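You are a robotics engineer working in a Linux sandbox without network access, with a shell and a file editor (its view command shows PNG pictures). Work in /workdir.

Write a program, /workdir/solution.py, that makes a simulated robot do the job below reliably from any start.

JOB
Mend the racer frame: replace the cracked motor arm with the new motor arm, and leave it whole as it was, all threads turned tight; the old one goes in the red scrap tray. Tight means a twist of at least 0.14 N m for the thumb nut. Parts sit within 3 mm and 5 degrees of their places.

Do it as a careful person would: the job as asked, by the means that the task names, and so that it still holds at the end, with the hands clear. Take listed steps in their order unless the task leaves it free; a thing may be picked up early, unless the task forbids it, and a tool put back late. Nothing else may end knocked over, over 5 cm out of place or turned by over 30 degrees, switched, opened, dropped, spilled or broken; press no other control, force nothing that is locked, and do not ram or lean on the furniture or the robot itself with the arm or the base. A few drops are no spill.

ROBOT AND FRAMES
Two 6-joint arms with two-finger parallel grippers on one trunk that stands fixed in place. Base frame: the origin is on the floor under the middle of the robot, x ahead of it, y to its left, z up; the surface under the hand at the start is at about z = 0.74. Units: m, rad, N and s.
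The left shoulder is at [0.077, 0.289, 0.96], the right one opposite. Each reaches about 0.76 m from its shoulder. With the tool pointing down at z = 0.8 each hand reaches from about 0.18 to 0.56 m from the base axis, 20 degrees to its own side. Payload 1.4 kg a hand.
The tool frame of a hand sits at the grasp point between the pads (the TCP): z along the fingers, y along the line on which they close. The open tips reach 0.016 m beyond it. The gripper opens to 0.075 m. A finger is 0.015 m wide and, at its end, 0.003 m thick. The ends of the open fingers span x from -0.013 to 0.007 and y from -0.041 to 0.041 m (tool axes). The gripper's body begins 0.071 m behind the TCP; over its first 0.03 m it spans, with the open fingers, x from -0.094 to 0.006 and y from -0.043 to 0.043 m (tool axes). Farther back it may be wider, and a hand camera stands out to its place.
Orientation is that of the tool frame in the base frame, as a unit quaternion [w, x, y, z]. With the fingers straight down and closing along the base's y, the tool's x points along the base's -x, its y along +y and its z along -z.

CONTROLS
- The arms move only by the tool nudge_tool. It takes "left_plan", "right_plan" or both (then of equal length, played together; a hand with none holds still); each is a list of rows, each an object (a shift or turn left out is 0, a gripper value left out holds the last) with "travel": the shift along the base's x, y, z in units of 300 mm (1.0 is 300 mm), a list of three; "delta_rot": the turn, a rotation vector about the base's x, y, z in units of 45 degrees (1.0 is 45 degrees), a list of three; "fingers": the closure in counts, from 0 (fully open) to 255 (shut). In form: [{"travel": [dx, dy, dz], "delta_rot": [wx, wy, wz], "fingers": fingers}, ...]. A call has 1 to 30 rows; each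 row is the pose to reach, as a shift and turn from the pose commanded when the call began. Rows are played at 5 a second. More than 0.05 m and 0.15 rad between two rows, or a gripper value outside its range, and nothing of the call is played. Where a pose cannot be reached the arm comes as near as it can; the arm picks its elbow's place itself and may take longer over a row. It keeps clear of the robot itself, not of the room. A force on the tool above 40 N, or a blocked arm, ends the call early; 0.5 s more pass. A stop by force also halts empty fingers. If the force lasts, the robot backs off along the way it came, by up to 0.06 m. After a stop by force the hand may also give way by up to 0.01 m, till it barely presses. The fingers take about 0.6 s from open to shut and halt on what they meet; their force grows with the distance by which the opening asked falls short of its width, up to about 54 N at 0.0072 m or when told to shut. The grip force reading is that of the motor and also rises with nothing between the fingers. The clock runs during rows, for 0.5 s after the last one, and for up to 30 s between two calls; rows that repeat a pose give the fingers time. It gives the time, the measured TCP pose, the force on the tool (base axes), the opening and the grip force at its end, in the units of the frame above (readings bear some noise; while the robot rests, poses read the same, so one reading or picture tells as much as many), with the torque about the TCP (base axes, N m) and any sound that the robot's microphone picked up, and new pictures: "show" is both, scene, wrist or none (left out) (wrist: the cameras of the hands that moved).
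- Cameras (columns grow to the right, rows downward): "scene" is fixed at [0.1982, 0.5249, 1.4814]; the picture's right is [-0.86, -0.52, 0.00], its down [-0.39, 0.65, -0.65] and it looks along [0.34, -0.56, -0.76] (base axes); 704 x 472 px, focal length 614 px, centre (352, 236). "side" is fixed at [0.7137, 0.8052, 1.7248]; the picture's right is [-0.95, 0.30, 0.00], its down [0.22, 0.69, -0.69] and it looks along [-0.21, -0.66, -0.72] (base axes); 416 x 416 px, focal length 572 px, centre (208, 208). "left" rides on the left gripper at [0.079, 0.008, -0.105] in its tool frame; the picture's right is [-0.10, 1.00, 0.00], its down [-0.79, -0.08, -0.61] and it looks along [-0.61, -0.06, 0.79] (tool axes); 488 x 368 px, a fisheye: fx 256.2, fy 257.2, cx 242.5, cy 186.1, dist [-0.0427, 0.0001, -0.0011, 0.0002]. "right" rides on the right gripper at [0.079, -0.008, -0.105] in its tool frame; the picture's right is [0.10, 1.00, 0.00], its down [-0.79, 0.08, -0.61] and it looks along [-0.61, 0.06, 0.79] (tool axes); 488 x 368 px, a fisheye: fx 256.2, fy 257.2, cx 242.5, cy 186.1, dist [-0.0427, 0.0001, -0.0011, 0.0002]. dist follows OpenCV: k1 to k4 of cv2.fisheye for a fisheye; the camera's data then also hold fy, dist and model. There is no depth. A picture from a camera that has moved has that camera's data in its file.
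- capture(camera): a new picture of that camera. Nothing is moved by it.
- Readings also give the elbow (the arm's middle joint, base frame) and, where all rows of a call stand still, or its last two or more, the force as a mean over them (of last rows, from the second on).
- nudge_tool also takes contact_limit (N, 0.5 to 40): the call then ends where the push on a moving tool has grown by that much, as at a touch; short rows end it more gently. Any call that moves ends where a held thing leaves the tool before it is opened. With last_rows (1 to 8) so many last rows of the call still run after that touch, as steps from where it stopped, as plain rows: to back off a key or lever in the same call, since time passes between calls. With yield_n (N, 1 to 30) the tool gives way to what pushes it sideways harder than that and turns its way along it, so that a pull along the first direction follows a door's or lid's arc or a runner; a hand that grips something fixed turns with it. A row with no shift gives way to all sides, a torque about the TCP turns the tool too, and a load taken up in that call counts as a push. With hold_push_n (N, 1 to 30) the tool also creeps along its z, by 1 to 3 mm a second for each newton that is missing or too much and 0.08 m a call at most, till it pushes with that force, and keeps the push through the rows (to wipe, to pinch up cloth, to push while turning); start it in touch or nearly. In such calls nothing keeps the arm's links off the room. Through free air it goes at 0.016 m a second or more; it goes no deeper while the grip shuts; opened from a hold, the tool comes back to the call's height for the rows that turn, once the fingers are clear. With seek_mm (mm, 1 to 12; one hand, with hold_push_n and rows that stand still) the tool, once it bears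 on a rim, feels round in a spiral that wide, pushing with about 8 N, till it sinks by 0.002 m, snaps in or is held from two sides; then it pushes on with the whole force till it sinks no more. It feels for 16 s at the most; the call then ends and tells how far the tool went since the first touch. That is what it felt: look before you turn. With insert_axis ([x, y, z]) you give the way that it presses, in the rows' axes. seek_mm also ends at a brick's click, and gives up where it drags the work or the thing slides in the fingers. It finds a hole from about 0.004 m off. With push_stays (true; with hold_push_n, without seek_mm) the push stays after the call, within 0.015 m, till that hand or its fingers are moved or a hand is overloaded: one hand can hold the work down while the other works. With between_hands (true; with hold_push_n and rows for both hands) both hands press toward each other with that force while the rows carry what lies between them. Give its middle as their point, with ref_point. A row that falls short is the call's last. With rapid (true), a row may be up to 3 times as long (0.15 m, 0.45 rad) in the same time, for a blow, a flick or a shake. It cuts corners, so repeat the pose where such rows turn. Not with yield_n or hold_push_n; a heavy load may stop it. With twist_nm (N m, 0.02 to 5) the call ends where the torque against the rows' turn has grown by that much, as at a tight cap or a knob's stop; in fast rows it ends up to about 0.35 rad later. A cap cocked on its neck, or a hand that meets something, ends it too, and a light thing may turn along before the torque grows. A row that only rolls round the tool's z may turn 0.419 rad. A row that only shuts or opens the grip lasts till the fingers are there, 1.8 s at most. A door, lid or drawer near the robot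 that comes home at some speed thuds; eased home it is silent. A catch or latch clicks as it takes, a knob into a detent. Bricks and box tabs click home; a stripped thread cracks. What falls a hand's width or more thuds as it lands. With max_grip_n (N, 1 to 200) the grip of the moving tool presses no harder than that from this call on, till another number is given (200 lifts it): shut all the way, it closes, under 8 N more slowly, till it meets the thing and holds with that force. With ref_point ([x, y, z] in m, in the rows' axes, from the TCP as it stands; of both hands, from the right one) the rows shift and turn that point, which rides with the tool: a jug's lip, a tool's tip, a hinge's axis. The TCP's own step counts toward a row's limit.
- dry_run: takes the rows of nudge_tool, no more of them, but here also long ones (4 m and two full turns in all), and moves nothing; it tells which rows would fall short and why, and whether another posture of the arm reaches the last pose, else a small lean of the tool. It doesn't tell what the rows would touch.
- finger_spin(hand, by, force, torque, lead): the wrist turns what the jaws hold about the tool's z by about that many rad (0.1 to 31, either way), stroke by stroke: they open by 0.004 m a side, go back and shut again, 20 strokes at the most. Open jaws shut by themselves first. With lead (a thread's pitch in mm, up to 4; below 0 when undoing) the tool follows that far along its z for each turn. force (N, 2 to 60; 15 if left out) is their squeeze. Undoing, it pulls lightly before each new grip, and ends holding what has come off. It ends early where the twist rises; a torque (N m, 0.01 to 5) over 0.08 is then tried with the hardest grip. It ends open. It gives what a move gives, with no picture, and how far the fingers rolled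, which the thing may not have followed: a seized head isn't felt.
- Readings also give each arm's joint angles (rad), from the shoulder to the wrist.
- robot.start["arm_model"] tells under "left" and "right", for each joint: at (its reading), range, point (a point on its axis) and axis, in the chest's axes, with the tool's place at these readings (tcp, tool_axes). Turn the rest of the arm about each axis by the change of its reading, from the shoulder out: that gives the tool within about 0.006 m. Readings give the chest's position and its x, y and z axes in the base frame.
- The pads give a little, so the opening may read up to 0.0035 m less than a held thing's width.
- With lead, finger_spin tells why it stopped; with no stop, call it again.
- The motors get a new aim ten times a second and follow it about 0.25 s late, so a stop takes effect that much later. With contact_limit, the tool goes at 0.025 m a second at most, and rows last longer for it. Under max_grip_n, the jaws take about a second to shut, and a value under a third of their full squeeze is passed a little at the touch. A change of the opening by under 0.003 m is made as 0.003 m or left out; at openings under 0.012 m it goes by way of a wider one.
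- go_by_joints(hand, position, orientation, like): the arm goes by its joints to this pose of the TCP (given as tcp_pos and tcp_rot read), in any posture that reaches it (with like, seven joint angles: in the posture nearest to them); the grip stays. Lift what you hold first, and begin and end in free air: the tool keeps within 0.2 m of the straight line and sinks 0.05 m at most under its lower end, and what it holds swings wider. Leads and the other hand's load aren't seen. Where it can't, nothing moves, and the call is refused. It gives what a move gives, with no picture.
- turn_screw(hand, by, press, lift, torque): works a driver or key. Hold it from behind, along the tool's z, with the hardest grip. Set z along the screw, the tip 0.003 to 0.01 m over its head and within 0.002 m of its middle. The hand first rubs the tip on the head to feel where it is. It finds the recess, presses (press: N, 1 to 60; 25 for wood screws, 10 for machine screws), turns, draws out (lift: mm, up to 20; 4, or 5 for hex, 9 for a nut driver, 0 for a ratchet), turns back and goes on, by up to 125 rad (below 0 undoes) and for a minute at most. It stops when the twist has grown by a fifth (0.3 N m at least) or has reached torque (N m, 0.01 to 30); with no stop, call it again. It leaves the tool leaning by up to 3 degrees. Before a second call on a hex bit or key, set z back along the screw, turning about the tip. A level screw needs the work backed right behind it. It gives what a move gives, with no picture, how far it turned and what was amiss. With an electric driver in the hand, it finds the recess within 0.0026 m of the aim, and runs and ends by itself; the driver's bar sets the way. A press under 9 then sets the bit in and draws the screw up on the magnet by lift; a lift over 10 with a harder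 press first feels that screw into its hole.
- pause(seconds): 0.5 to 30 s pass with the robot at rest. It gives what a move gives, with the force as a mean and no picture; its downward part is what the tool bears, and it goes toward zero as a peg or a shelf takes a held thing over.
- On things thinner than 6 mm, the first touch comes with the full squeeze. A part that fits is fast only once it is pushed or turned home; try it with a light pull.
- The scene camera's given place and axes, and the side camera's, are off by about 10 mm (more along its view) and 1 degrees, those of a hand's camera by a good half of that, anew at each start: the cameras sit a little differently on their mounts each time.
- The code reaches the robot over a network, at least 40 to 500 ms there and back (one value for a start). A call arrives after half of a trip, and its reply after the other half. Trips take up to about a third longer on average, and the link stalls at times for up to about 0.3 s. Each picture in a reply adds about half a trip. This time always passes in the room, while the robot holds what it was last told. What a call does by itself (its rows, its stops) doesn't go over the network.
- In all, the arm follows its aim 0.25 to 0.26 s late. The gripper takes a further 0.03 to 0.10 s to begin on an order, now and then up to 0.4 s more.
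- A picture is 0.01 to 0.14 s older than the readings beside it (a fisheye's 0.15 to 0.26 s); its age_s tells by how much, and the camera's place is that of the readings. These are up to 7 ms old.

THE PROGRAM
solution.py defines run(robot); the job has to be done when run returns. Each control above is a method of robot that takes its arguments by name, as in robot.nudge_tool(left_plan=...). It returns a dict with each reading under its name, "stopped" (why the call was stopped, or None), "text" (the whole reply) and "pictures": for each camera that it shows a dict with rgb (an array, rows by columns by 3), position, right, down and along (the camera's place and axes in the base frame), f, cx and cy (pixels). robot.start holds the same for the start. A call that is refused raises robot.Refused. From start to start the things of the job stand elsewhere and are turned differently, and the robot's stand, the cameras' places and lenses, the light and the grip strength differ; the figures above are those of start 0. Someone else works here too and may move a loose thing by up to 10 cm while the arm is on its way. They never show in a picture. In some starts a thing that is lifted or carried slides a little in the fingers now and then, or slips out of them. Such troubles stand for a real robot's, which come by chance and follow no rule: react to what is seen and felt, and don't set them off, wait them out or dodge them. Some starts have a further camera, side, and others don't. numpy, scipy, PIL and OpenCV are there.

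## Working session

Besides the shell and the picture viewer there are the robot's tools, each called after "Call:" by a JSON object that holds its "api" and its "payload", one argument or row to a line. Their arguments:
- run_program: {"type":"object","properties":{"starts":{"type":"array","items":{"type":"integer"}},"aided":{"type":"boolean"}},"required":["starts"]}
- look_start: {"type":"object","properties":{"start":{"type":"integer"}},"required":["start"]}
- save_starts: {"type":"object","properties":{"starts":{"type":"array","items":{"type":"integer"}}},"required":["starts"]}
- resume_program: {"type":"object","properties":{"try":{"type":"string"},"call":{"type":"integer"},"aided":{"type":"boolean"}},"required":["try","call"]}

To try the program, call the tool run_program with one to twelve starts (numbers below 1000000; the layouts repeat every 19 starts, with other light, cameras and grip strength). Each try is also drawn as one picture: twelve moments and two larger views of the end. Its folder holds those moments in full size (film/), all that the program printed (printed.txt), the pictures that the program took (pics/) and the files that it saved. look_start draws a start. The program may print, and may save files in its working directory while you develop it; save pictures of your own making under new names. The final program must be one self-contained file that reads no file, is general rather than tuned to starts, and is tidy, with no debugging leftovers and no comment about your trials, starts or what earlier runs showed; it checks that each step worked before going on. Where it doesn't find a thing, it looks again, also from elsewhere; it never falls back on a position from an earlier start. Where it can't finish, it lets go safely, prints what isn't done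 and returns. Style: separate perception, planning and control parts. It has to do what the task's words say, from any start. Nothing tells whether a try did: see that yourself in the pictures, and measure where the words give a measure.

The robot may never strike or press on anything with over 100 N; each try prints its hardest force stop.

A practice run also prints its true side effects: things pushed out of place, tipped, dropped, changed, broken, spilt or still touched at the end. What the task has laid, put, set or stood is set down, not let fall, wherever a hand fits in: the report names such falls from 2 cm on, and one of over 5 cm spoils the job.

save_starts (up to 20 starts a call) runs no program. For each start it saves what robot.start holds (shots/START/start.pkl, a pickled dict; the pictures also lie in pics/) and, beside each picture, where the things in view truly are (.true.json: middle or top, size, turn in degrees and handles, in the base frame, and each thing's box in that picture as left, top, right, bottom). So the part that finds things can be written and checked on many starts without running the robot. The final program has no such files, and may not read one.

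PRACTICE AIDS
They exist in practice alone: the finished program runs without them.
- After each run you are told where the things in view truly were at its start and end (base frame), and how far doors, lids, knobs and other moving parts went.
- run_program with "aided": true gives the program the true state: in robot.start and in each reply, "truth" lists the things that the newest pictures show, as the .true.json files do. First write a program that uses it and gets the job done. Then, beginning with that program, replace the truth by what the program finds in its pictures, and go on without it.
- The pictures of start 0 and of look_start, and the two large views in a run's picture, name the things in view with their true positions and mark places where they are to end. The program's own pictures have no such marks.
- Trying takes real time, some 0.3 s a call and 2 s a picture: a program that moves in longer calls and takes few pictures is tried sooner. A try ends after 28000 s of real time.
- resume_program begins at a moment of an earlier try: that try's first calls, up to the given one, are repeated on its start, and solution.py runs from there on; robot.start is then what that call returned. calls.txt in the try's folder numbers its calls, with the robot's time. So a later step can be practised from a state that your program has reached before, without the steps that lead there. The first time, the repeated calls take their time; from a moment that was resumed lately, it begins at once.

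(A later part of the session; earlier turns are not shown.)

```bash
cd /workdir/dev; cat shapes.py belief.py fit.py find.py
```

```text
MOTOR_AT, PINS_AT, STUDS_AT = 112, (18, 42), (-52, 52)
SEAT_YAWS = [(45 + 90 * k) * DEG for k in range(4)]
ARM_SEATS = [flat_pose(0, 0, 23 * MM, yaw) for yaw in SEAT_YAWS]
PLATE_SEAT = flat_pose(0, 0, 29 * MM)
NUT_SEATS = [flat_pose(x * MM, 0, 33 * MM) for x in STUDS_AT]
THREAD_PITCH, THREAD_TURNS = 1 * MM, 6
TRAY_FLOOR, TRAY_INSIDE = 4 * MM, np.array([88, 58]) * MM
JIG_FLOOR, JIG_OUTSIDE = 4 * MM, np.array([101, 101]) * MM

TABLE_SHAPE = [Block((-1500, 1500), (-1500, 1500), (-20, 0), "table")]
BACKDROP_SHAPE = [Solid(np.array([(x, y, z) for x in (-0.9, 0.9) for y in (-0.9, 0.9) for z in (0.3, 0.31)]), "metal")]
# The jig's sides mirror the table, so only its top face shows.
JIG_SHAPE = [Block((-101.2, 101.2), (-101.2, 101.2), (3.9, 4), "metal"), Block((-36, 36), (-27, 27), (4, 20.5), "unknown"),
             *(Drum(MOTOR_AT * math.cos(yaw), MOTOR_AT * math.sin(yaw), 14.5, (4, 23), "unknown") for yaw in SEAT_YAWS)]
BODY_SHAPE = [Block((-65, 65), (-22, 22), (20.5, 23), "dark"),
              *(Block((0, 49), (-9, 9), (20.5, 23), "dark", yaw) for yaw in SEAT_YAWS),
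              *(Drum(r * math.cos(yaw), r * math.sin(yaw), 1.45, (29, 29.1), "metal") for yaw in SEAT_YAWS for r in PINS_AT),
              *(Drum(x, 0, 5.9, (23, 28.9), "red") for x in STUDS_AT),
              *(Drum(x, 0, 2.4, (28.9, 39.2), "metal") for x in STUDS_AT)]
ARM_SHAPE = [Block((12, MOTOR_AT), (-8, 8), (0, 6), "dark", holes=[(r, 0, 2.9) for r in PINS_AT]),
             Drum(MOTOR_AT, 0, 15, (0, 6), "dark"), Drum(MOTOR_AT, 0, 13, (6, 9.3), "dark"),
             Drum(MOTOR_AT, 0, 14, (9.3, 20.3), "purple"), Drum(MOTOR_AT, 0, 12.5, (20.3, 23.5), "unknown"),
             Drum(MOTOR_AT, 0, 3, (23, 35), "unknown")]
CRACKED_SHAPE = ARM_SHAPE + [Block((47, 69), (-9, 9), (-1, 7), "unknown"), Block((69, 89.6), (-8.5, 8.5), (-0.5, 6.5), "red")]
PLATE_SHAPE = [Block((-65.2, 65.2), (-22, 22), (0, 3.3), "green", holes=[(x, 0, 3.55) for x in STUDS_AT]),
               Block((-16, 16), (-15, 15), (3.3, 20), "green")]
NUT_SHAPE = [Drum(0, 0, 8, (0, 6.5), "unknown"), Drum(0, 0, 10.9, (6.5, 15.6), "shiny"),
             Drum(0, 0, 10.3, (15.6, 16.2), "shiny"), Drum(0, 0, 2.9, (16.1, 16.25), "black")]
TRAY_SHAPE = [Block((-94, 94), (-64.5, 64.5), (0, 3.5), "red"),
              *(Block(xs, (-64.5, 64.5), (0, 28), "red") for xs in ((-94, -88), (88, 94))),
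              *(Block((-94, 94), ys, (0, 28), "red") for ys in ((-64.5, -58), (58, 64.5)))]

# Cuts through a finger in the tool's frame, in millimetres: z, near x, far x, thickness.
FINGER_CUTS = [(16, 5.5, -5.3, 2.6), (5, 6, -15.5, 4.1), (-12, 6, -27.6, 7.1), (-46, 6, -64, 21.4)]


def finger_rings(opening, side, grow):
    return [np.array([(x, side * (opening / MM / 2 + y), z + grow) for x, y in
                      ((near + grow, -grow), (near + grow, thick + grow), (far - grow, 2.3), (far - grow, -grow))]) * MM
            for z, near, far, thick in FINGER_CUTS]


def finger_shapes(opening, exact=False):
    """Both fingers in the tool's frame: exact, or grown a little as a cover for what they hide."""
    solids = [Block((-96, 14), (-80, 80), (-80, -44), "unknown")]
    for side in (-1, 1):
        rings = finger_rings(opening, side, 0.0 if exact else 0.8)
        for low, high in zip(rings, rings[1:]):
            lines = [(low[1], high[1]), (low[3], high[3])] + ([(low[0], low[1]), (low[0], low[3])] if low is rings[0] else [])
            solids.append(Solid(np.vstack([low, high]), "dark" if exact else "unknown", lines if exact else ()))
    return solids


def pairs(points):
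    """Points with their mirror images across both level axes."""
    return sorted({(i * x, j * y, z) for x, y, z in points for i in (-1, 1) for j in (-1, 1)})


def ring(radius, z, count=8):
    return [tuple(point) for point in circle(0, 0, z, radius, count)[0]]


@dataclass(eq=False)
class Kind:
    """A kind of thing, in millimetres."""

    name: str
    shape: list
    marks: dict  # spots by which it is recognised from above, by the look they must have
    symmetry: int = 1  # how often it looks the same in a full turn; 0 if it is round
    spine: tuple = (0,)  # places along its x axis that cover its footprint
    holes: tuple = (0,)  # places along its x axis that have to line up when it is fitted
    depth: float = 0  # how far it sinks over its pins or studs
    spot: tuple = (0, 0, 0)  # where the fingertips take it
    width: float = 0  # its width there
    height: float = 0  # its height there


RACER_MARKS = {"green": pairs([(0, 0, 49), (30, 0, 33), (30, 14, 33), (45, 17, 33), (60, 17, 33)]),
               "purple": pairs([(79, 79, 39)]),
               "grey": pairs([(35, 35, 29), (0, 50, 6), (25, 80, 6), (85, 30, 6)]),
               "table": pairs([(0, 122, 0), (30, 122, 0), (122, 0, 0), (122, 30, 0)])}
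ARM_MARKS = {"purple": [(MOTOR_AT, 0, 16)], "grey": [(x, 0, 5) for x in (26, 32, 52, 60, 68, 76)],
             "table": [(x, y, 0) for x in (15, 35, 55) for y in (-18, 18)] + [(0, 0, 0)]}
ARM = Kind("motor arm", ARM_SHAPE, ARM_MARKS, 1, (15, 50, 85, 115), PINS_AT, 6, (65, 0, 0), 16, 6)
CRACKED = Kind("cracked motor arm", CRACKED_SHAPE,
               {"purple": [(MOTOR_AT, 0, 16)], "grey": [(x, 0, 5) for x in (20, 26, 32, 38)], "red": [(75, 0, 6), (83, 0, 6)]},
               1, ARM.spine, PINS_AT, 6, (65, 0, 0), 16, 6)
PLATE = Kind("clamp plate", PLATE_SHAPE,
             {"green": pairs([(0, 0, 20), (35, 0, 4), (35, 16, 4), (60, 16, 4)]),
              "not green": pairs([(74, 0, 0), (74, 15, 0), (40, 31, 0), (60, 31, 0)])},
             2, (-55, -20, 20, 55), STUDS_AT, 10.5, (0, 0, 7), 30, 20)
NUT = Kind("thumb nut", NUT_SHAPE, {"grey": ring(6.5, 16), "black": [(0, 0, 16)], "table": ring(26, 0)},
           0, spot=(0, 0, 4), width=21, height=16)
TRAY = Kind("scrap tray", TRAY_SHAPE,
            {"red": pairs([(0, 0, 4), (40, 20, 4), (90, 0, 28), (90, 40, 28), (0, 60, 28), (70, 60, 28)]),
             "not red": pairs([(106, 0, 14), (106, 45, 14), (0, 77, 14), (70, 77, 14)])}, 2)


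class Belief:
    """One joint Gaussian estimate of the errors of the arms and the poses of the cameras and parts."""

    def __init__(self):
        self.nodes, self.doubt = [], np.zeros((0, 0))

    def enrol(self, node, covariance):
        size = len(self.doubt)
        node.span = slice(size, size + len(covariance))
        self.nodes.append(node)
        self.doubt = np.pad(self.doubt, (0, len(covariance)))
        self.loosen(node, covariance)

    def loosen(self, node, covariance):
        self.doubt[node.span, node.span] += covariance

    def restate(self, node, rows):
        """Let a node's error become this linear function of all the errors."""
        self.doubt[node.span] = rows @ self.doubt
        self.doubt[:, node.span] = self.doubt @ rows.T

    def rows(self, node, matrix):
        out = np.zeros((len(matrix), len(self.doubt)))
        out[:, node.span] = matrix
        return out

    def remember(self):
        return [node.state for node in self.nodes], self.doubt.copy()

    def recall(self, memory, change=None):
        """Go back to a remembered estimate, moved by a change of the errors if one is given."""
        states, doubt = memory
        self.doubt = doubt.copy()
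        for node, state in zip(self.nodes, states):
            node.state = state if change is None else node.shifted(state, change[node.span])

    def gain(self, slope, slack):
        return self.doubt @ slope.T @ np.linalg.inv(slope @ self.doubt @ slope.T + slack)

    def explain(self, slope, twist, slack=spread(0.01, 0.01)):
        """The likeliest change of the errors that gives a twist, which depends on them by this slope."""
        return self.gain(slope, slack) @ twist

    def impose(self, slope, values, deviations):
        """Take in measured values that depend on the errors by this slope."""
        gain = self.gain(slope, np.diag(np.square(deviations)))
        self.recall(self.remember(), gain @ values)
        self.doubt -= gain @ slope @ self.doubt


class Body:
    """A part or a camera: a pose relative to its parent, or to the room if it has none."""

    range_slack = 0.0

    def __init__(self, belief, shape=(), frame=None, parent=None, covariance=np.zeros((6, 6))):
        self.belief, self.shape, self.parent = belief, shape, parent
        self.placed = frame is not None
        self.state = frame if self.placed else np.eye(4)
        belief.enrol(self, covariance)

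    @staticmethod
    def shifted(state, twist):
        return state @ pose(twist[:3], turn(twist[3:]))

    @property
    def world(self):
        return self.parent.world @ self.state if self.parent else self.state

    def slope(self):
        """The body's twist in the room for a unit change of each error."""
        own = self.belief.rows(self, adjoint(self.world))
        return own + self.parent.slope() if self.parent else own

    def slope_against(self, other):
        return adjoint(inverse(self.world)) @ (self.slope() - other.slope() if other else self.slope())

    def put(self, frame, covariance, parent=None):
        """Forget what was known of the pose, and assume this one."""
        self.belief.restate(self, self.belief.rows(self, np.zeros((6, 6))))
        self.belief.loosen(self, covariance)
        self.state, self.parent, self.placed = frame, parent, True

    def attach(self, parent):
        """From now on the body moves with this parent."""
        self.belief.restate(self, self.slope_against(parent))
        self.state, self.parent = inverse(parent.world) @ self.world if parent else self.world, parent

    def loosen(self, covariance, frame=np.eye(4)):
        """Allow for a chance movement, given in a frame that rides with the body."""
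        self.belief.loosen(self, adjoint(frame) @ covariance @ adjoint(frame).T)

    def bear_on(self, other, height, point, deviation):
        """Take in that a point of the body lies at this height in another body's frame."""
        relative = inverse(other.world) @ self.world
        slope = np.r_[relative[2, :3], np.cross(point, relative[2, :3])] @ self.slope_against(other)
        self.belief.impose(slope[None], [height - carry(relative, point)[2]], [deviation])


class Part(Body):
    """A body that can be picked up or moved."""

    def __init__(self, belief, kind):
        super().__init__(belief, kind.shape)
        self.kind, self.range_slack = kind, 8 * MM if kind is NUT else 0.0

    @staticmethod
    def along(places):
        return np.array([(x * MM, 0, 0) for x in places])

    def spine(self):
        return carry(self.world, self.along(self.kind.spine))

    def holes(self):
        return self.along(self.kind.holes)

    def spot(self):
        return carry(self.world, np.array(self.kind.spot) * MM)

    def within(self, other, half_sizes):
        """Whether the part lies inside a rectangle about another body's middle."""
        return bool((np.abs(carry(inverse(other.world), self.spine())[:, :2]) < half_sizes).all())

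    def lose(self):
        """The part is no longer where it was; its last pose stays as a hint."""
        self.attach(None)
        self.placed = False

    def jostle(self, shift, angle):
        """Allow for a chance movement on the level, in millimetres and degrees."""
        self.loosen(flat_spread(shift, angle), pose(self.holes().mean(0)))


EDGE_NOISE = 0.8
MODEL_SLACK = spread(0.1, 0.05)
WIDE, NEAR = (10, 8, 6, 4, 2.5, 1.5, 1.5), (6, 4, 2.5, 1.5, 1.5)
SEARCH_SIGMAS, SEARCH_STEPS, SEARCH_COUNTS = 4.5, np.array([4.0, 3.0, 3.0]), (3, 16, 20)


class Sighting:
    """A group of bodies in one picture, among others that may hide it: brings the belief in line with its edges."""

    def __init__(self, view, camera, group, others):
        self.view, self.camera, self.belief, self.group = view, camera, camera.belief, group
        self.bodies = group + [body for body in others if body not in group]
        self.agreeing, self.expected = np.zeros((2, len(group)))

    def frames(self, bodies):
        back = inverse(self.camera.world)
        return np.array([back @ body.world for body in bodies])

    def outline(self):
        return Outline(self.view, [body.shape for body in self.bodies], self.frames(self.bodies), len(self.group))

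    @property
    def share(self):
        """The share of the expected edges that the last fit found."""
        return self.agreeing.sum() / max(1, self.expected.sum())

    @property
    def worth(self):
        return self.agreeing.sum() * self.share

    def misses(self, body):
        """Whether the last fit failed to find a body of the group that should have shown."""
        k = self.group.index(body)
        return self.expected[k] >= 12 and self.agreeing[k] < 0.55 * self.expected[k]

    def slack(self, body):
        """How far a fit of the body's outline may be off; a small body's size tells little about its distance."""
        sight = np.r_[unit(carry(inverse(body.world), self.camera.world[:3, 3])), np.zeros(3)]
        return MODEL_SLACK + np.outer(sight, sight) * body.range_slack ** 2

    def guesses(self):
        """Likely changes of the errors under which the picture shows many of the group's edges, the best first."""
        outline, frames = self.outline(), self.frames(self.group)
        outline.thin_out(250)
        if len(outline.points) < 12:
            return
        seen, slope = outline.seen(frames), self.group[0].slope_against(self.camera)
        values, vectors = np.linalg.eigh(slope @ self.belief.doubt @ slope.T)
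        twists = vectors * np.sqrt(np.maximum(values, 0))
        shifts, turns = np.split(adjoint(frames[0]) @ twists, 2)
        motions = shifts.T + np.cross(turns.T, seen[:, None])
        flow = (self.view.project(seen[:, None] + 1e-3 * motions) - self.view.project(seen)[:, None]) / 1e-3
        blur, ways = (found[..., -3:] for found in np.linalg.eigh(np.einsum("eic,ejc->ij", flow, flow) / len(seen)))
        counts = np.minimum(np.round(np.sqrt(np.abs(blur)) * SEARCH_SIGMAS / SEARCH_STEPS), SEARCH_COUNTS)
        grid = np.stack(np.meshgrid(*(np.arange(-n, n + 1) * SEARCH_SIGMAS / max(n, 1) for n in counts)), -1).reshape(-1, 3)
        grid = grid[np.linalg.norm(grid, axis=1) <= SEARCH_SIGMAS]
        trials = grid @ ways.T
        score = outline.support(self.view.project(seen[:, None] + np.einsum("ti,eic->etc", trials, motions))).mean(0)
        score -= 0.003 * (grid ** 2).sum(1)
        for _ in range(3):
            best = score.argmax()
            if score[best] < 0.15:
                return
            yield self.belief.explain(slope, twists @ trials[best])
            score[(grid - grid[best]) ** 2 @ blur < 6 ** 2] = 0

    def fit(self, change, reaches=NEAR):
        """Refine the belief on the group's edges, beginning at a change of the errors."""
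        belief, memory = self.belief, self.belief.remember()
        belief.recall(memory, change)
        doubt, trusted = belief.doubt, np.ones(len(self.group), bool)
        for reach in reaches:
            outline = self.outline()
            if not len(outline.points):
                break
            found, clarity = outline.match(self.frames(self.group), reach)
            slopes = {k: self.group[k].slope_against(self.camera) for k in np.unique(outline.owner) if trusted[k]}
            for _ in range(3):
                gaps, jacobian = outline.gaps(self.frames(self.group), found)
                weights = clarity / (1 + (gaps / (0.3 * reach)) ** 2) / EDGE_NOISE ** 2
                stiffness, pull = np.zeros_like(doubt), np.zeros(len(doubt))
                for k, slope in slopes.items():
                    own = outline.owner == k
                    weighted = jacobian[own].T * weights[own]
                    soften = slope.T @ np.linalg.inv(np.eye(6) + weighted @ jacobian[own] @ self.slack(self.group[k]))
                    stiffness += soften @ weighted @ jacobian[own] @ slope
                    pull += soften @ weighted @ gaps[own]
                doubt = np.linalg.solve(np.eye(len(doubt)) + memory[1] @ stiffness, memory[1])
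                change = doubt @ (stiffness @ change - pull)
                belief.recall(memory, change)
            agree = (np.abs(outline.gaps(self.frames(self.group), found)[0]) < 1.0) & (clarity > 0.3)
            self.agreeing, self.expected = (np.bincount(outline.owner, counted, len(self.group)) for counted in (agree, None))
            trusted = (self.agreeing > 0.4 * self.expected) | (reach > 3)
        belief.doubt = (doubt + doubt.T) / 2

    def confirm(self, changes=None, reaches=NEAR, least=12):
        """Fit from one guess after another. Gives whether one was borne out; if none was, the belief stays."""
        memory = self.belief.remember()
        for change in self.guesses() if changes is None else changes:
            self.fit(change, reaches)
            if self.share > 0.55 and self.agreeing.sum() >= least:
                return True
            self.belief.recall(memory)
        return False
CELL = 3 * MM
WORK_AREA = np.array([[0.12, -0.48], [0.72, 0.63]])


def table_look(view, camera):
    """The table's look in a picture: the commonest bright hue over the work area."""
    spots = np.stack(np.meshgrid(*(np.linspace(low, high, 60) for low, high in WORK_AREA.T), TABLE_HEIGHT), -1)
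    pixels = view.project(carry(inverse(camera), spots[:, :, 0]))
    looks = look_of(view.sample(pixels))[view.shows(pixels)]
    looks = looks[(looks[:, 0] > 4.1) & (np.abs(looks[:, 1] - 0.3) < 0.35) & (np.abs(looks[:, 2]) < 0.2)]
    if len(looks) < 30:
        return np.array(LOOKS["table"])
    crowd = (np.abs(looks[:, 1] - looks[:, 1, None]) < 0.04).sum(1)
    return np.median(looks[np.abs(looks[:, 1] - looks[crowd.argmax(), 1]) < 0.07], axis=0)


class Overhead:
    """A picture seen as from above: how much each spot of the work area looks like each kind of surface."""

    def __init__(self, view, camera, table, covers=()):
        self.view, self.back = view, inverse(camera)
        shade, blue, green = np.moveaxis(look_of(cv2.GaussianBlur(view.rgb, (0, 0), 0.8)) - table, -1, 0)
        plain = ramp(np.abs(green), 0.25, 0.13)
        red = ramp(blue, -0.6, -0.85) * ramp(green, -0.15, -0.3)
        leaf = ramp(green, 0.2, 0.35) * ramp(blue, -0.3, -0.45)
        wide = np.ones((5, 5))
        self.kinds = {
            "table": plain * ramp(np.abs(blue), 0.17, 0.1) * ramp(shade, -1.2, -0.8),
            "grey": plain * np.maximum(ramp(blue, -0.08, -0.16) * ramp(blue, -0.6, -0.45), ramp(shade, -0.5, -0.9)),
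            "black": cv2.dilate(ramp(shade - cv2.blur(shade, (11, 11)), -0.1, -0.35), wide),
            "purple": cv2.blur(cv2.dilate(ramp(green, -0.15, -0.3) * ramp(blue, -0.1, 0.05), wide), (3, 3)),
            "green": leaf, "not green": 1 - leaf, "red": red, "not red": 1 - red}
        self.clear = np.ones(shade.shape, np.float32)
        if covers:
            coarse = np.stack(np.meshgrid(*(np.arange(2, size, 4) for size in shade.shape[::-1])), -1)
            depth = first_hits([c.shape for c in covers], [self.back @ c.world for c in covers], view.rays(coarse.reshape(-1, 2)))[0]
            free = np.isinf(depth).reshape(coarse.shape[:2]).astype(np.float32)
            self.clear = cv2.resize(cv2.erode(free, np.ones((3, 3))), shade.shape[::-1])

    def layer(self, kind, xs, ys, height, unseen):
        spots = np.stack(np.meshgrid(xs, ys, TABLE_HEIGHT + height, indexing="ij"), -1)[:, :, 0]
        pixels = self.view.project(carry(self.back, spots)).astype(np.float32)
        seen = self.view.shows(pixels) * cv2.remap(self.clear, pixels, None, cv2.INTER_LINEAR)
        return (seen * cv2.remap(self.kinds[kind], pixels, None, cv2.INTER_LINEAR) + (1 - seen) * unseen).astype(np.float32)

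    def locate(self, marks, area, yaws, allowed=lambda spots, yaw: True):
        """The pose on the table at which a thing's marks fit best, and how well they do, from 0 to 1."""
        border = math.ceil(max(math.hypot(x, y) for spots in marks.values() for x, y, _ in spots) * MM / CELL)
        xs, ys = (np.arange(low - border * CELL, high + border * CELL, CELL) for low, high in np.transpose(area))
        layers = {(kind, z): self.layer(kind, xs, ys, z * MM, 0.45)
                  for kind, spots in marks.items() for z in {spot[2] for spot in spots}}
        xs, ys = xs[border:-border], ys[border:-border]
        grid = np.stack(np.meshgrid(xs, ys, indexing="ij"), -1)
        best = 0.0, flat_pose(xs[0], ys[0], TABLE_HEIGHT)
        for yaw in yaws:
            score = np.ones(grid.shape[:2], np.float32) * allowed(grid, yaw)
            for kind, spots in marks.items():
                cells = border + np.round(carry(flat_pose(0, 0, 0, yaw), spots) * MM / CELL).astype(int)
                score *= sum(layers[kind, spot[2]][i:i + len(xs), j:j + len(ys)] for spot, (i, j, _) in zip(spots, cells)) / len(spots)
            score = cv2.blur(score, (3, 3)) / 2 + score / 2
            i, j = np.unravel_index(score.argmax(), score.shape)
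            if score[i, j] > best[0]:
                best = float(score[i, j]), flat_pose(xs[i], ys[j], TABLE_HEIGHT, yaw)
        return best
```

```bash
cd /workdir/dev; cat hand.py arm.py solids.py; cat lg.sh sv.py zw.py
```

```text
FULL_OPENING = 0.075
TRAVEL_HEIGHT = TABLE_HEIGHT + 0.08
PRESSING_FORCE = 4.5
# How far each joint's command must lead the joint before friction lets it follow, in rad.
DEAD_BAND = np.array([5, 15, 11, 12, 8, 7]) * 1e-3


class Setback(Exception):
    """Something went wrong that trying again may mend."""


def between(start, goal, step, angle=0.1):
    """Poses from one pose to another in steps that slow down at the end."""
    twist = twist_between(start, goal, start[:3, 3])
    count = max(1, math.ceil(max(np.linalg.norm(twist[:3]) / step, np.linalg.norm(twist[3:]) / angle)))
    shares = np.arange(1, count + 1) / count
    if count > 1:
        shares = np.r_[shares[:-1], 1 - 0.4 / count, 1 - 0.12 / count, 1]
    return [nudged(start, twist * share, start[:3, 3]) for share in shares]


class Hand:
    """Commands one arm, and keeps track of the pose that it was last told to take."""

    def __init__(self, robot, bench, side):
        self.robot, self.bench, self.side, self.arm = robot, bench, side, bench.arms[side]
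        self.reply, self.aim_joints, self.hold = robot.start, self.arm.joints, None
        self.resting = self.squeezing = False

    @property
    def pressing(self):
        """Whether the tool bears on something below it."""
        return self.reply[self.side + "_force"][2] > PRESSING_FORCE

    def _plan(self, rows):
        """Rows of joint angles and openings as the robot takes them, with long ones cut in pieces."""
        tool_at, last, plan = self.arm.chain.tool_at, self.aim_joints, []
        for joints, opening in rows:
            twist = twist_between(tool_at(last), tool_at(joints), tool_at(last)[:3, 3])
            count = max(1, math.ceil(max(np.linalg.norm(twist[:3]) / 0.046, np.linalg.norm(twist[3:]) / 0.147)))
            plan += [(last + (joints - last) * k / count, opening) for k in range(1, count + 1)]
            last = joints
        return plan

    def _row(self, joints, opening):
        aim = self.arm.chain.tool_at(self.aim_joints)
        twist = twist_between(aim, self.arm.chain.tool_at(joints), aim[:3, 3])
        row = {"travel": (twist[:3] / 0.3).tolist(), "delta_rot": (twist[3:] / (45 * DEG)).tolist()}
        if opening is not None:
            row["fingers"] = int(round(255 * (1 - min(1.0, opening / FULL_OPENING))))
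        return row

    def play(self, rows, show="wrist", **options):
        """Command a list of (joint angles, opening or None) rows, and take a picture at the end."""
        rows, self.resting = self._plan(rows), False
        while rows:
            batch, rows = rows[:30], rows[30:]
            if batch[-1][1] is not None:
                self.squeezing = batch[-1][1] == 0
            self.reply = self.robot.nudge_tool(**{self.side + "_plan": [self._row(*row) for row in batch]},
                                               show="none" if rows else show, **options)
            self.arm.note(self.reply)
            cut_short = self.reply["stopped"] or "out of reach" in self.reply["text"]
            self.aim_joints = self.arm.joints if cut_short else batch[-1][0]
            if self.side in self.reply.get("pictures", {}):
                self.bench.views[self.side] = View(self.reply["pictures"][self.side])
            if self.hold and (self.arm.opening < 0.6 * self.hold.part.kind.width * MM or "left the tool" in self.reply["text"]):
                part, self.hold = self.hold.part, None
                part.lose()
                raise Setback(f"the {part.kind.name} slipped out of the fingers")
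            if self.reply["stopped"]:
                raise Setback(f"the {self.side} arm was stopped: {self.reply['stopped']}")

    def wait(self):
        """Stand still for a moment, and take a new picture."""
        self.play([(self.aim_joints, None)] * 3)

    def rows_along(self, poses, opening=None):
        """Rows through true tool poses, each joint led by its dead band in the way it is going."""
        rows, last = [], self.arm.joints
        for goal in poses:
            joints = self.arm.joints_for(goal, last)[0]
            rows.append((self.arm.chain.within(joints + DEAD_BAND * np.clip((joints - last) / 0.002, -1, 1)), opening))
            last = joints
        return rows + rows[-1:]

    def glide(self, goal, step=0.01, opening=None):
        self.play(self.rows_along(between(self.arm.world, goal, step), opening))

    def bringing(self, frame):
        """The tool pose that brings the held part to a pose."""
        return frame @ inverse(self.hold.part.state)

    def lowest(self, tool):
        """The height of the fingertips or of the lowest point of the load, at a tool pose."""
        points = [(0, 0, 0.016)]
        if self.hold:
            points += list(carry(inverse(self.arm.world), self.hold.part.spine()))
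        return carry(tool, points)[:, 2].min()

    def above(self, tool):
        return raised(tool, max(0.0, TRAVEL_HEIGHT - self.lowest(tool)))

    def travel(self, goal, opening=None):
        """Go up to a safe height and across, the way the joints turn, to above a pose."""
        if self.squeezing and not self.hold:
            self.open(self.arm.opening + 2 * FINGER_GAP)
        start, end = self.above(self.arm.world), self.above(goal)
        first, last = self.arm.joints_for(start, self.arm.joints)[0], self.arm.joints_for(end)[0]
        count = math.ceil(np.abs(last - first).max() / 0.1) + 1
        shares = (1 - np.cos(np.arange(1, count) / count * math.pi)) / 4 + np.arange(1, count) / count / 2
        across = [self.above(self.arm.world_at(first + (last - first) * share)) for share in shares]
        rise = between(self.arm.world, start, 0.015)
        rows = self.rows_along(rise + across + [end])
        self.play([(joints, opening if k >= len(rise) else None) for k, (joints, _) in enumerate(rows)])

    def steer(self, goal):
        """One small correction toward a pose: each joint is pushed on by what it still lacks."""
        miss = self.arm.joints_for(goal, self.arm.joints)[0] - self.arm.joints
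        way = np.sign(miss) * (np.abs(miss) > 0.0008)
        lead = self.aim_joints - self.arm.joints
        lead = np.where(way, way * np.clip(way * lead, 0.25 * DEAD_BAND, 3 * DEAD_BAND), 0.8 * lead)
        self.play([(self.arm.chain.within(self.arm.joints + lead + 0.85 * miss), None)] * 2)

    def open(self, opening):
        """Stop pushing, then open the fingers."""
        self.hold = None
        self.play([(self.arm.joints, None)] * 2 + [(self.arm.joints, opening)] * 4)

    def shut(self, force):
        self.play([(self.aim_joints, 0.0)] * 7, max_grip_n=force)


STEADY_ERRORS = np.array([40, 40, 55, 55, 40, 40]) * 1e-3
PASSING_ERRORS = np.array([5, 5, 7, 7, 5, 5]) * 1e-3
BASE_ERRORS, FINGERTIP_ERRORS = np.full(3, 2 * MM), np.full(3, 4 * MM)
MOUNT_ERRORS = (4, 4, 9)


class Arm:
    """Where a hand truly is: its readings corrected by steady joint offsets, a shifted base and passing errors."""

    def __init__(self, belief, start, side):
        chest = pose(start["chest position"], Rotation.from_matrix(np.array(start["chest axes"]).T).as_matrix())
        self.belief, self.side, self.chain = belief, side, Chain(start["arm_model"][side], chest)
        self.state, self.joints, self.pictured_joints = np.zeros(15), self.chain.zero, self.chain.zero
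        belief.enrol(self, np.diag(np.r_[STEADY_ERRORS, BASE_ERRORS, PASSING_ERRORS] ** 2))
        working = pose((0.45, self.chain.tool[1, 3], TABLE_HEIGHT + 0.04), self.chain.tool[:3, :3])
        jacobian = self.chain.forward(self.chain.solve(working, self.joints)[0])[1]
        belief.impose(belief.rows(self, np.pad(jacobian[:3], ((0, 0), (0, 9)))), np.zeros(3), FINGERTIP_ERRORS)
        self.fingers = Body(belief, frame=np.eye(4), parent=self)
        self.note(start)
        mount = inverse(self.read) @ View(start["pictures"][side]).reported
        self.camera = Body(belief, frame=mount, parent=self, covariance=spread(MOUNT_ERRORS, 0.5))

    def note(self, reply):
        """Take in the readings of a reply; the passing errors change as the arm moves."""
        w, x, y, z = reply[self.side + "_tcp_rot"]
        self.read = pose(reply[self.side + "_tcp_pos"], Rotation.from_quat([x, y, z, w]).as_matrix())
        self.opening = reply[self.side + "_grip_width"]
        joints = self.chain.reconcile(np.array(reply[self.side + "_joint angles"])[MOVING_JOINTS], self.read)
        travel = np.abs(joints - self.joints)
        play, kept = 0.0004 + np.minimum(0.002, travel / 2 + travel.max() / 20), 1.0
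        if self.side in reply.get("pictures", {}):
            kept, self.pictured_joints = math.exp(-np.abs(joints - self.pictured_joints).max() / 0.5), joints
        fade = np.r_[np.ones(9), np.full(6, kept)]
        self.joints, self.state = joints, self.state * fade
        self.belief.restate(self, self.belief.rows(self, np.diag(fade)))
        self.belief.loosen(self, np.diag(np.r_[np.zeros(9), PASSING_ERRORS ** 2 * (1 - kept ** 2) + play ** 2]))

    @staticmethod
    def shifted(state, change):
        return state + change

    @property
    def joint_errors(self):
        return self.state[:6] + self.state[9:]

    def world_at(self, joints):
        return pose(self.state[6:9]) @ self.chain.tool_at(joints + self.joint_errors)

    @property
    def world(self):
        return self.world_at(self.joints)

    def slope(self):
        tool, jacobian = self.chain.forward(self.joints + self.joint_errors)
        about = adjoint(pose(tool[:3, 3] + self.state[6:9]))
        return self.belief.rows(self, about @ np.hstack([jacobian, np.eye(6)[:, :3], jacobian]))

    def joints_for(self, goal, seed=None):
        """The joint readings that put the tool truly at a pose, and whether they do."""
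        chain = self.chain.shifted(self.joint_errors)
        return chain.solve(pose(-self.state[6:9]) @ goal, chain.guess(goal) if seed is None else seed)


# Typical look of each material: log brightness, log blue over red, log green over the other two.
LOOKS = {"table": (4.85, 0.29, 0.0), "metal": (5.0, 0.0, 0.0), "dark": (3.9, 0.0, 0.0), "black": (3.2, 0.0, 0.0),
         "green": (4.5, -0.55, 0.8), "purple": (4.15, 0.65, -0.7), "red": (4.65, -1.2, -0.6), "shiny": (4.6, 0.0, 0.0)}
MATERIALS = list(LOOKS) + ["unknown"]
SHINY, UNKNOWN = MATERIALS.index("shiny"), MATERIALS.index("unknown")
LOOK_TABLE = np.array(list(LOOKS.values()))
LOOK_SPREAD = np.array([0.45, 0.12, 0.12])
EDGE_STEP = 2 * MM


def look_of(rgb):
    """Brightness and two hue measures, on log scales so that shade and colour cast become offsets."""
    red, green, blue = np.moveaxis(np.log(rgb + 8.0), -1, 0)
    return np.stack([np.log(rgb.mean(-1) + 8.0), blue - red, green - (red + blue) / 2], -1)


def circle(x, y, z, radius, count=None):
    """Points and tangents around a level circle."""
    count = count or max(12, round(2 * math.pi * radius / EDGE_STEP * 1.5))
    angles = np.arange(count) * 2 * math.pi / count
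    spokes = np.column_stack([np.cos(angles), np.sin(angles), np.zeros(count)])
    return (x, y, z) + spokes * radius, np.cross((0, 0, 1), spokes)


class Solid:
    """A convex piece of a model, perhaps with upright holes, and sample points along its sharp edges."""

    def __init__(self, corners, material, lines=(), holes=()):
        corners = np.asarray(corners, float)
        self.planes = np.unique(ConvexHull(corners).equations.round(9), axis=0)
        self.middle = (corners.min(0) + corners.max(0)) / 2
        self.radius = np.linalg.norm(corners - self.middle, axis=1).max()
        self.material, self.holes = MATERIALS.index(material), np.array(holes).reshape(-1, 3) * MM
        edges = [(np.empty((0, 3)), np.empty((0, 3)))]
        for start, end in lines:
            count = max(1, round(np.linalg.norm(end - start) / EDGE_STEP))
            edges.append((start + ((np.arange(count) + 0.5) / count)[:, None] * (end - start),
                          np.tile(unit(end - start), (count, 1))))
        edges += [circle(x, y, z, radius) for x, y, radius in self.holes for z in (corners[:, 2].min(), corners[:, 2].max())]
        self.points, self.tangents = map(np.vstack, zip(*edges))

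    def edges(self, eye):
        return self.points, self.tangents

    def hits(self, eye, rays):
        """Which rays from the eye meet the solid, and how far they run before they do."""
        offset = self.middle - eye
        along = rays @ offset
        near = np.flatnonzero((offset @ offset - along ** 2 < self.radius ** 2) & (along > -self.radius))
        if not len(near):
            return near, near
        rays = rays[near]
        slope = rays @ self.planes[:, :3].T + 1e-12
        crossing = -(self.planes[:, :3] @ eye + self.planes[:, 3]) / slope
        enter = np.where(slope < 0, crossing, -np.inf).max(1)
        leave = np.where(slope > 0, crossing, np.inf).min(1)
        for x, y, radius in self.holes:
            spot = eye[:2] + enter[:, None] * rays[:, :2] - (x, y)
            room = np.maximum(radius ** 2 - (spot ** 2).sum(1), 0)
            speed, drift = (rays[:, :2] ** 2).sum(1) + 1e-12, (spot * rays[:, :2]).sum(1)
            enter = enter + (room > 0) * (np.sqrt(drift ** 2 + speed * room) - drift) / speed
        met = (enter < leave) & (enter > 0)
        return near[met], enter[met]


class Block(Solid):
    """An upright box, given by its spans in millimetres and a turn about z."""

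    def __init__(self, xs, ys, zs, material, yaw=0.0, holes=()):
        ring = [(xs[0], ys[0]), (xs[1], ys[0]), (xs[1], ys[1]), (xs[0], ys[1])]
        low, high = (np.array([(x, y, z) for x, y in ring]) * MM @ turn((0, 0, yaw)).T for z in zs)
        lines = [(rim[i - 1], rim[i]) for rim in (low, high) for i in range(4)] + list(zip(low, high))
        super().__init__(np.vstack([low, high]), material, () if material in ("unknown", "table") else lines, holes)


class Drum(Solid):
    """An upright cylinder, given in millimetres."""

    def __init__(self, x, y, radius, zs, material):
        self.axis, self.rim, self.zs = np.array([x, y]) * MM, radius * MM, np.array(zs) * MM
        super().__init__(np.vstack([circle(*self.axis, z, self.rim * 1.006, 20)[0] for z in self.zs]), material)
        if self.material != UNKNOWN:
            self.points, self.tangents = map(np.vstack, zip(*[circle(*self.axis, z, self.rim) for z in self.zs]))

    def edges(self, eye):
        offset = eye[:2] - self.axis
        count = round((self.zs[1] - self.zs[0]) / EDGE_STEP * 1.5)
        if self.material == UNKNOWN or not count or np.linalg.norm(offset) < 1.5 * self.rim:
            return self.points, self.tangents
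        half = math.acos(self.rim / np.linalg.norm(offset))
        heights = self.zs[0] + (np.arange(count) + 0.5) / count * (self.zs[1] - self.zs[0])
        sides = [(self.axis[0] + self.rim * math.cos(angle), self.axis[1] + self.rim * math.sin(angle), z)
                 for angle in math.atan2(offset[1], offset[0]) + np.array([-half, half]) for z in heights]
        return np.vstack([self.points, sides]), np.vstack([self.tangents, np.tile((0, 0, 1), (2 * count, 1))])


def first_hits(shapes, frames, rays):
    """Depth and material of what each camera ray meets first, for shapes at poses in the camera's frame."""
    depth, material = np.full(len(rays), np.inf), np.full(len(rays), UNKNOWN)
    for shape, frame in zip(shapes, frames):
        eye, local = inverse(frame)[:3, 3], rays @ frame[:3, :3]
        for solid in shape:
            which, reach = solid.hits(eye, local)
            nearer = reach < depth[which]
            depth[which[nearer]], material[which[nearer]] = reach[nearer], solid.material
    return depth, material


class Outline:
    """The edges that a picture should show of the first few shapes, each with the change of look expected across it."""

    def __init__(self, view, shapes, frames, count):
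        edges = [(*solid.edges(inverse(frames[number])[:3, 3]), number, solid.material)
                 for number in range(count) for solid in shapes[number]]
        self.view = view
        self.points, tangents = (np.vstack([edge[k] for edge in edges]) for k in (0, 1))
        self.owner, own = (np.concatenate([np.full(len(edge[0]), edge[k]) for edge in edges]) for k in (2, 3))
        seen = self.seen(frames)
        pixels = view.project(seen)
        keep = np.flatnonzero(view.shows(pixels, 7) & (seen[:, 2] > 0))
        ahead = seen[keep] + 1e-4 * np.einsum("eij,ej->ei", frames[self.owner[keep], :3, :3], tangents[keep])
        normals = unit(view.project(ahead) - pixels[keep])[:, ::-1] * (1, -1)
        probes = pixels[keep] + normals * np.array([0, -0.8, 0.8, -2.2, 2.2])[:, None, None]
        depth, material = (hit.reshape(5, -1) for hit in first_hits(shapes, frames, view.rays(probes.reshape(-1, 2))))
        plain = ((depth[0] > np.linalg.norm(seen[keep], axis=1) - 0.7 * MM) & (material[1] != material[2])
                 & (material[1] == material[3]) & (material[2] == material[4])
                 & (material[1:3] == own[keep]).any(0) & (material[1:3] != UNKNOWN).all(0))
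        self.points, self.owner, self.normals = self.points[keep[plain]], self.owner[keep[plain]], normals[plain]
        sides = material[1:3, plain]
        self.either_way = (sides == SHINY).any(0)
        change = LOOK_TABLE[sides[1]] - LOOK_TABLE[sides[0]]
        weights = change / LOOK_SPREAD ** 2
        self.weights = weights / (weights * change).sum(1, keepdims=True)

    def thin_out(self, most):
        step = max(1, math.ceil(len(self.points) / most))
        for name in ("points", "owner", "normals", "either_way", "weights"):
            setattr(self, name, getattr(self, name)[::step])

    def seen(self, frames):
        frames = frames[self.owner]
        return np.einsum("eij,ej->ei", frames[:, :3, :3], self.points) + frames[:, :3, 3]

    def _rise(self, change):
        """How much of the expected change of look is there, for changes of the shape (edges, trials, 3)."""
        return np.where(self.either_way[:, None], np.linalg.norm(change / LOOK_SPREAD, axis=-1),
                        np.einsum("etc,ec->et", change, self.weights))

    def support(self, pixels):
        """How well the picture shows each edge at trial pixels of the shape (edges, trials, 2), from 0 to 1."""
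        step = 1.8 * self.normals[:, None]
        change = look_of(self.view.sample(pixels + step)) - look_of(self.view.sample(pixels - step))
        return np.clip(self._rise(change) / 0.6, 0, 1) * self.view.shows(pixels)

    def match(self, frames, reach):
        """The picture's edge near each model edge, within a reach in pixels, and how clear it is."""
        pixels, rows = self.view.project(self.seen(frames)), np.arange(len(self.points))[:, None]
        steps = np.arange(-reach - 3.5, reach + 3.6, 0.5)
        line = pixels[:, None] + steps[:, None] * self.normals[:, None]
        aside = self.normals[:, None, ::-1] * (1, -1)
        colours = sum(self.view.sample(line + shift * aside) for shift in (-0.8, 0, 0.8)) / 3
        looks = look_of(colours)
        rise = self._rise(looks[:, 6:] - looks[:, :-6])[:, 4:-4]
        score = np.sqrt(np.clip(rise, 0, 1.5)) * np.exp(-0.5 * (steps[7:-7] / (1.3 * reach)) ** 2)
        best = score.argmax(1)[:, None]
        around = colours[rows, best + 7 + np.arange(-5, 6)]
        slope = np.einsum("etc,ec->et", np.diff(around, axis=1), unit(around[:, 8] - around[:, 2]))
        slope = np.maximum(slope - 0.35 * slope.max(1, keepdims=True), 0)
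        offset = steps[best[:, 0] + 7] + slope @ np.arange(-2.25, 2.3, 0.5) / (slope.sum(1) + 1e-9)
        return pixels + offset[:, None] * self.normals, ramp(rise[rows, best][:, 0], 0.15, 0.5)

    def gaps(self, frames, found):
        """Distance in pixels from each found edge to the model's, and its slope for a twist of the edge's owner."""
        seen = self.seen(frames)
        pixels = self.view.project(seen + np.vstack([np.zeros(3), np.eye(3) * 1e-6])[:, None])
        gaps = ((pixels - found) * self.normals).sum(-1)
        slope = np.einsum("ie,eij->ej", (gaps[1:] - gaps[0]) / 1e-6, frames[self.owner, :3, :3])
        return gaps[0], np.hstack([slope, np.cross(self.points, slope)])


#!/bin/bash
# lg.sh run n0 n1 [width]
awk -v a=$2 -v b=$3 '{ if (match($0,/^ *\[[0-9]+\]/)) { s=substr($0,RSTART,RLENGTH); gsub(/[^0-9]/,"",s); n=s+0 } if (n>=a && n<=b) print }' /workdir/runs/$1/dbg.txt | sed -E 's/ +/ /g; s/\[ /[/g; s/ \]/]/g; s/ ok tip/ /' | cut -c1-${4:-190}
exec(open('/workdir/dev/all.py').read())
ims=[]
for n in sys.argv[2:]:
    rep,B,name,*_=state(sys.argv[1],abs(int(n)),int(n)>0); im=draw(B,name,2 if len(sys.argv)<5 else 1); cv2.putText(im,n,(5,20),0,0.7,(255,255,255),2); ims.append(im)
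c=2 if len(ims) in (2,4) else 3
while len(ims)%c and len(ims)>1: ims.append(ims[0]*0)
cv2.imwrite('/workdir/v/s.png',np.vstack([np.hstack(ims[i:i+c]) for i in range(0,len(ims),c)]))
exec(open('/workdir/dev/all.py').read())
# zw.py run/start:n:part ... zoom on a part, plain and with overlay
ims=[]
for a in sys.argv[1:]:
    run,n,p=a.split(':'); rep,B,name,*_=state('0%s_start%s'%tuple(run.split('/')),abs(int(n)),int(n)>0); part={v:k for k,v in names(B).items()}[p]
    sc=6; im=draw(B,name,sc); c=B.views[name].project(carry(inverse(B.cameras[name].world)@part.world,(0,0,0.008)))
    raw=cv2.resize((255*(B.views[name].rgb[:,:,::-1]/255)**0.8).astype(np.uint8),None,fx=sc,fy=sc,interpolation=cv2.INTER_CUBIC)
    x,y=(c*sc).astype(int); h=36*sc
    ims.append(np.vstack([cv2.copyMakeBorder(i,h,h,h,h,0)[y:y+2*h,x:x+2*h].copy() for i in (raw,im)])); cv2.putText(ims[-1],a,(5,20),0,0.6,(255,255,255),1)
cv2.imwrite('/workdir/v/s.png',np.hstack(ims))
```

```bash
cd /workdir/dev; cat tq.py; ls ../runs | cut -d_ -f1 | sort | uniq -c | tail -8; python3 tq.py 019; python3 tq.py 018
```

```text
import re,sys,glob
for d in sorted(glob.glob('/workdir/runs/%s_*'%sys.argv[1])):
    L=open(d+'/dbg.txt').read().split('\n'); out=[]; on=False
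    for l in L:
        if '-- tighten' in l: on=True; cur=[]; out.append(cur)
        elif '====' in l or 'SETBACK' in l: on=False
        elif on:
            m=re.search(r'T \[(.*?)\]',l)
            if m: cur.append('%d'%round(100*float(m.group(1).split(',')[2])))
            m=re.search(r'thumb true \[(.*?)\] y(-?\d+)',l)
            if m: cur.append('<%s>'%m.group(2))
    sw=[re.sub(' +',' ',l.strip()) for l in L if l.strip().startswith('sweep')][-2:]
    print(d[-7:],*sw)
    for c in out: print('    ',' '.join(c[-26:]))
      3 014
      4 015
     12 016
      1 017
      1 018
     12 019
     12 020
     12 021
start57 sweep [ 10. -90. 80.] sweep [ 35. -75. 25.]
     0 7 3 3 5 6 -2 9 5 5 6 5 <-92> <-92> 8 13 17 20 30 26 11 29 26 14 31 <-140>
     11 7 8 5 11 7 7 <-51> 8 15 14 14 18 29 24 15 21 <-117> 19 27 13 28 20 13 23 <-119>
start58 sweep [ 10. -90. 90.] sweep [ 10. -90. 90.]
     4 3 8 5 2 11 17 30 32 <-142>
     3 5 9 10 13 12 20 20 30 36 <-126>
start59 sweep [ 10. -90. 90.] sweep [ 35. -85. 55.]
     5 9 2 4 1 12 19 29 29 21 25 28 11 32 <-146>
     -1 3 8 9 7 8 8 9 7 10 8 10 <-159> 10 15 15 16 23 28 12 33 <161>
start62 sweep [ 10. -90. 90.] sweep [ 30. -85. 50.]
     1 0 6 4 5 11 13 22 28 42 <-129>
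     8 10 12 7 11 12 13 16 22 26 26 18 <160> 25 16 34 <158>
start64 sweep [ 10. -90. 85.] sweep [ 35. -65. 15.]
start65 sweep [ 10. -90. 80.] sweep [ 35. -70. 20.]
start66 sweep [ 10. -90. 90.] sweep [ 10. -90. 90.]
     5 -1 6 8 7 13 15 21 25 30 14 26 24 15 31 <-127>
     12 6 4 4 8 14 13 18 29 33 <-157>
start67 sweep [ 10. -90. 80.] sweep [ 25. -90. 35.]
start70 sweep [ 10. -90. 90.] sweep [ 35. -75. 35.]
     5 2 0 8 10 21 24 26 17 33 <-127>
     <-100> <-100> <-100> <-100> 20 17 19 29 13 21 28 18 17 18 <-106> <-106> <-106> <-106> 18 20 11 28 19 14 25 <-108>
start72 sweep [ 10. -90. 90.] sweep [ 10. -90. 90.]
     0 1 7 5 6 3 11 10 20 24 34 <-167>
     4 7 8 10 14 15 16 22 29 28 10 34 <-152>
start73 sweep [ 10. -90. 80.] sweep [ 20. -90. 40.]
     2 3 2 6 4 6 6 2 3 3 5 9 9 7 5 <-94> <-94> <-94> 4 14 16 23 34 <-136>
     1 2 3 2 6 7 6 11 7 10 11 <-13> 9 8 15 20 23 34 <-69>
start74 sweep [ 10. -90. 85.] sweep [ 35. -75. 30.]Traceback (most recent call last):
  File "/workdir/dev/tq.py", line 3, in <module>
    L=open(d+'/dbg.txt').read().split('\n'); out=[]; on=False
      ~~~~^^^^^^^^^^^^^^
FileNotFoundError: [Errno 2] No such file or directory: '/workdir/runs/018_start46/dbg.txt'
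```

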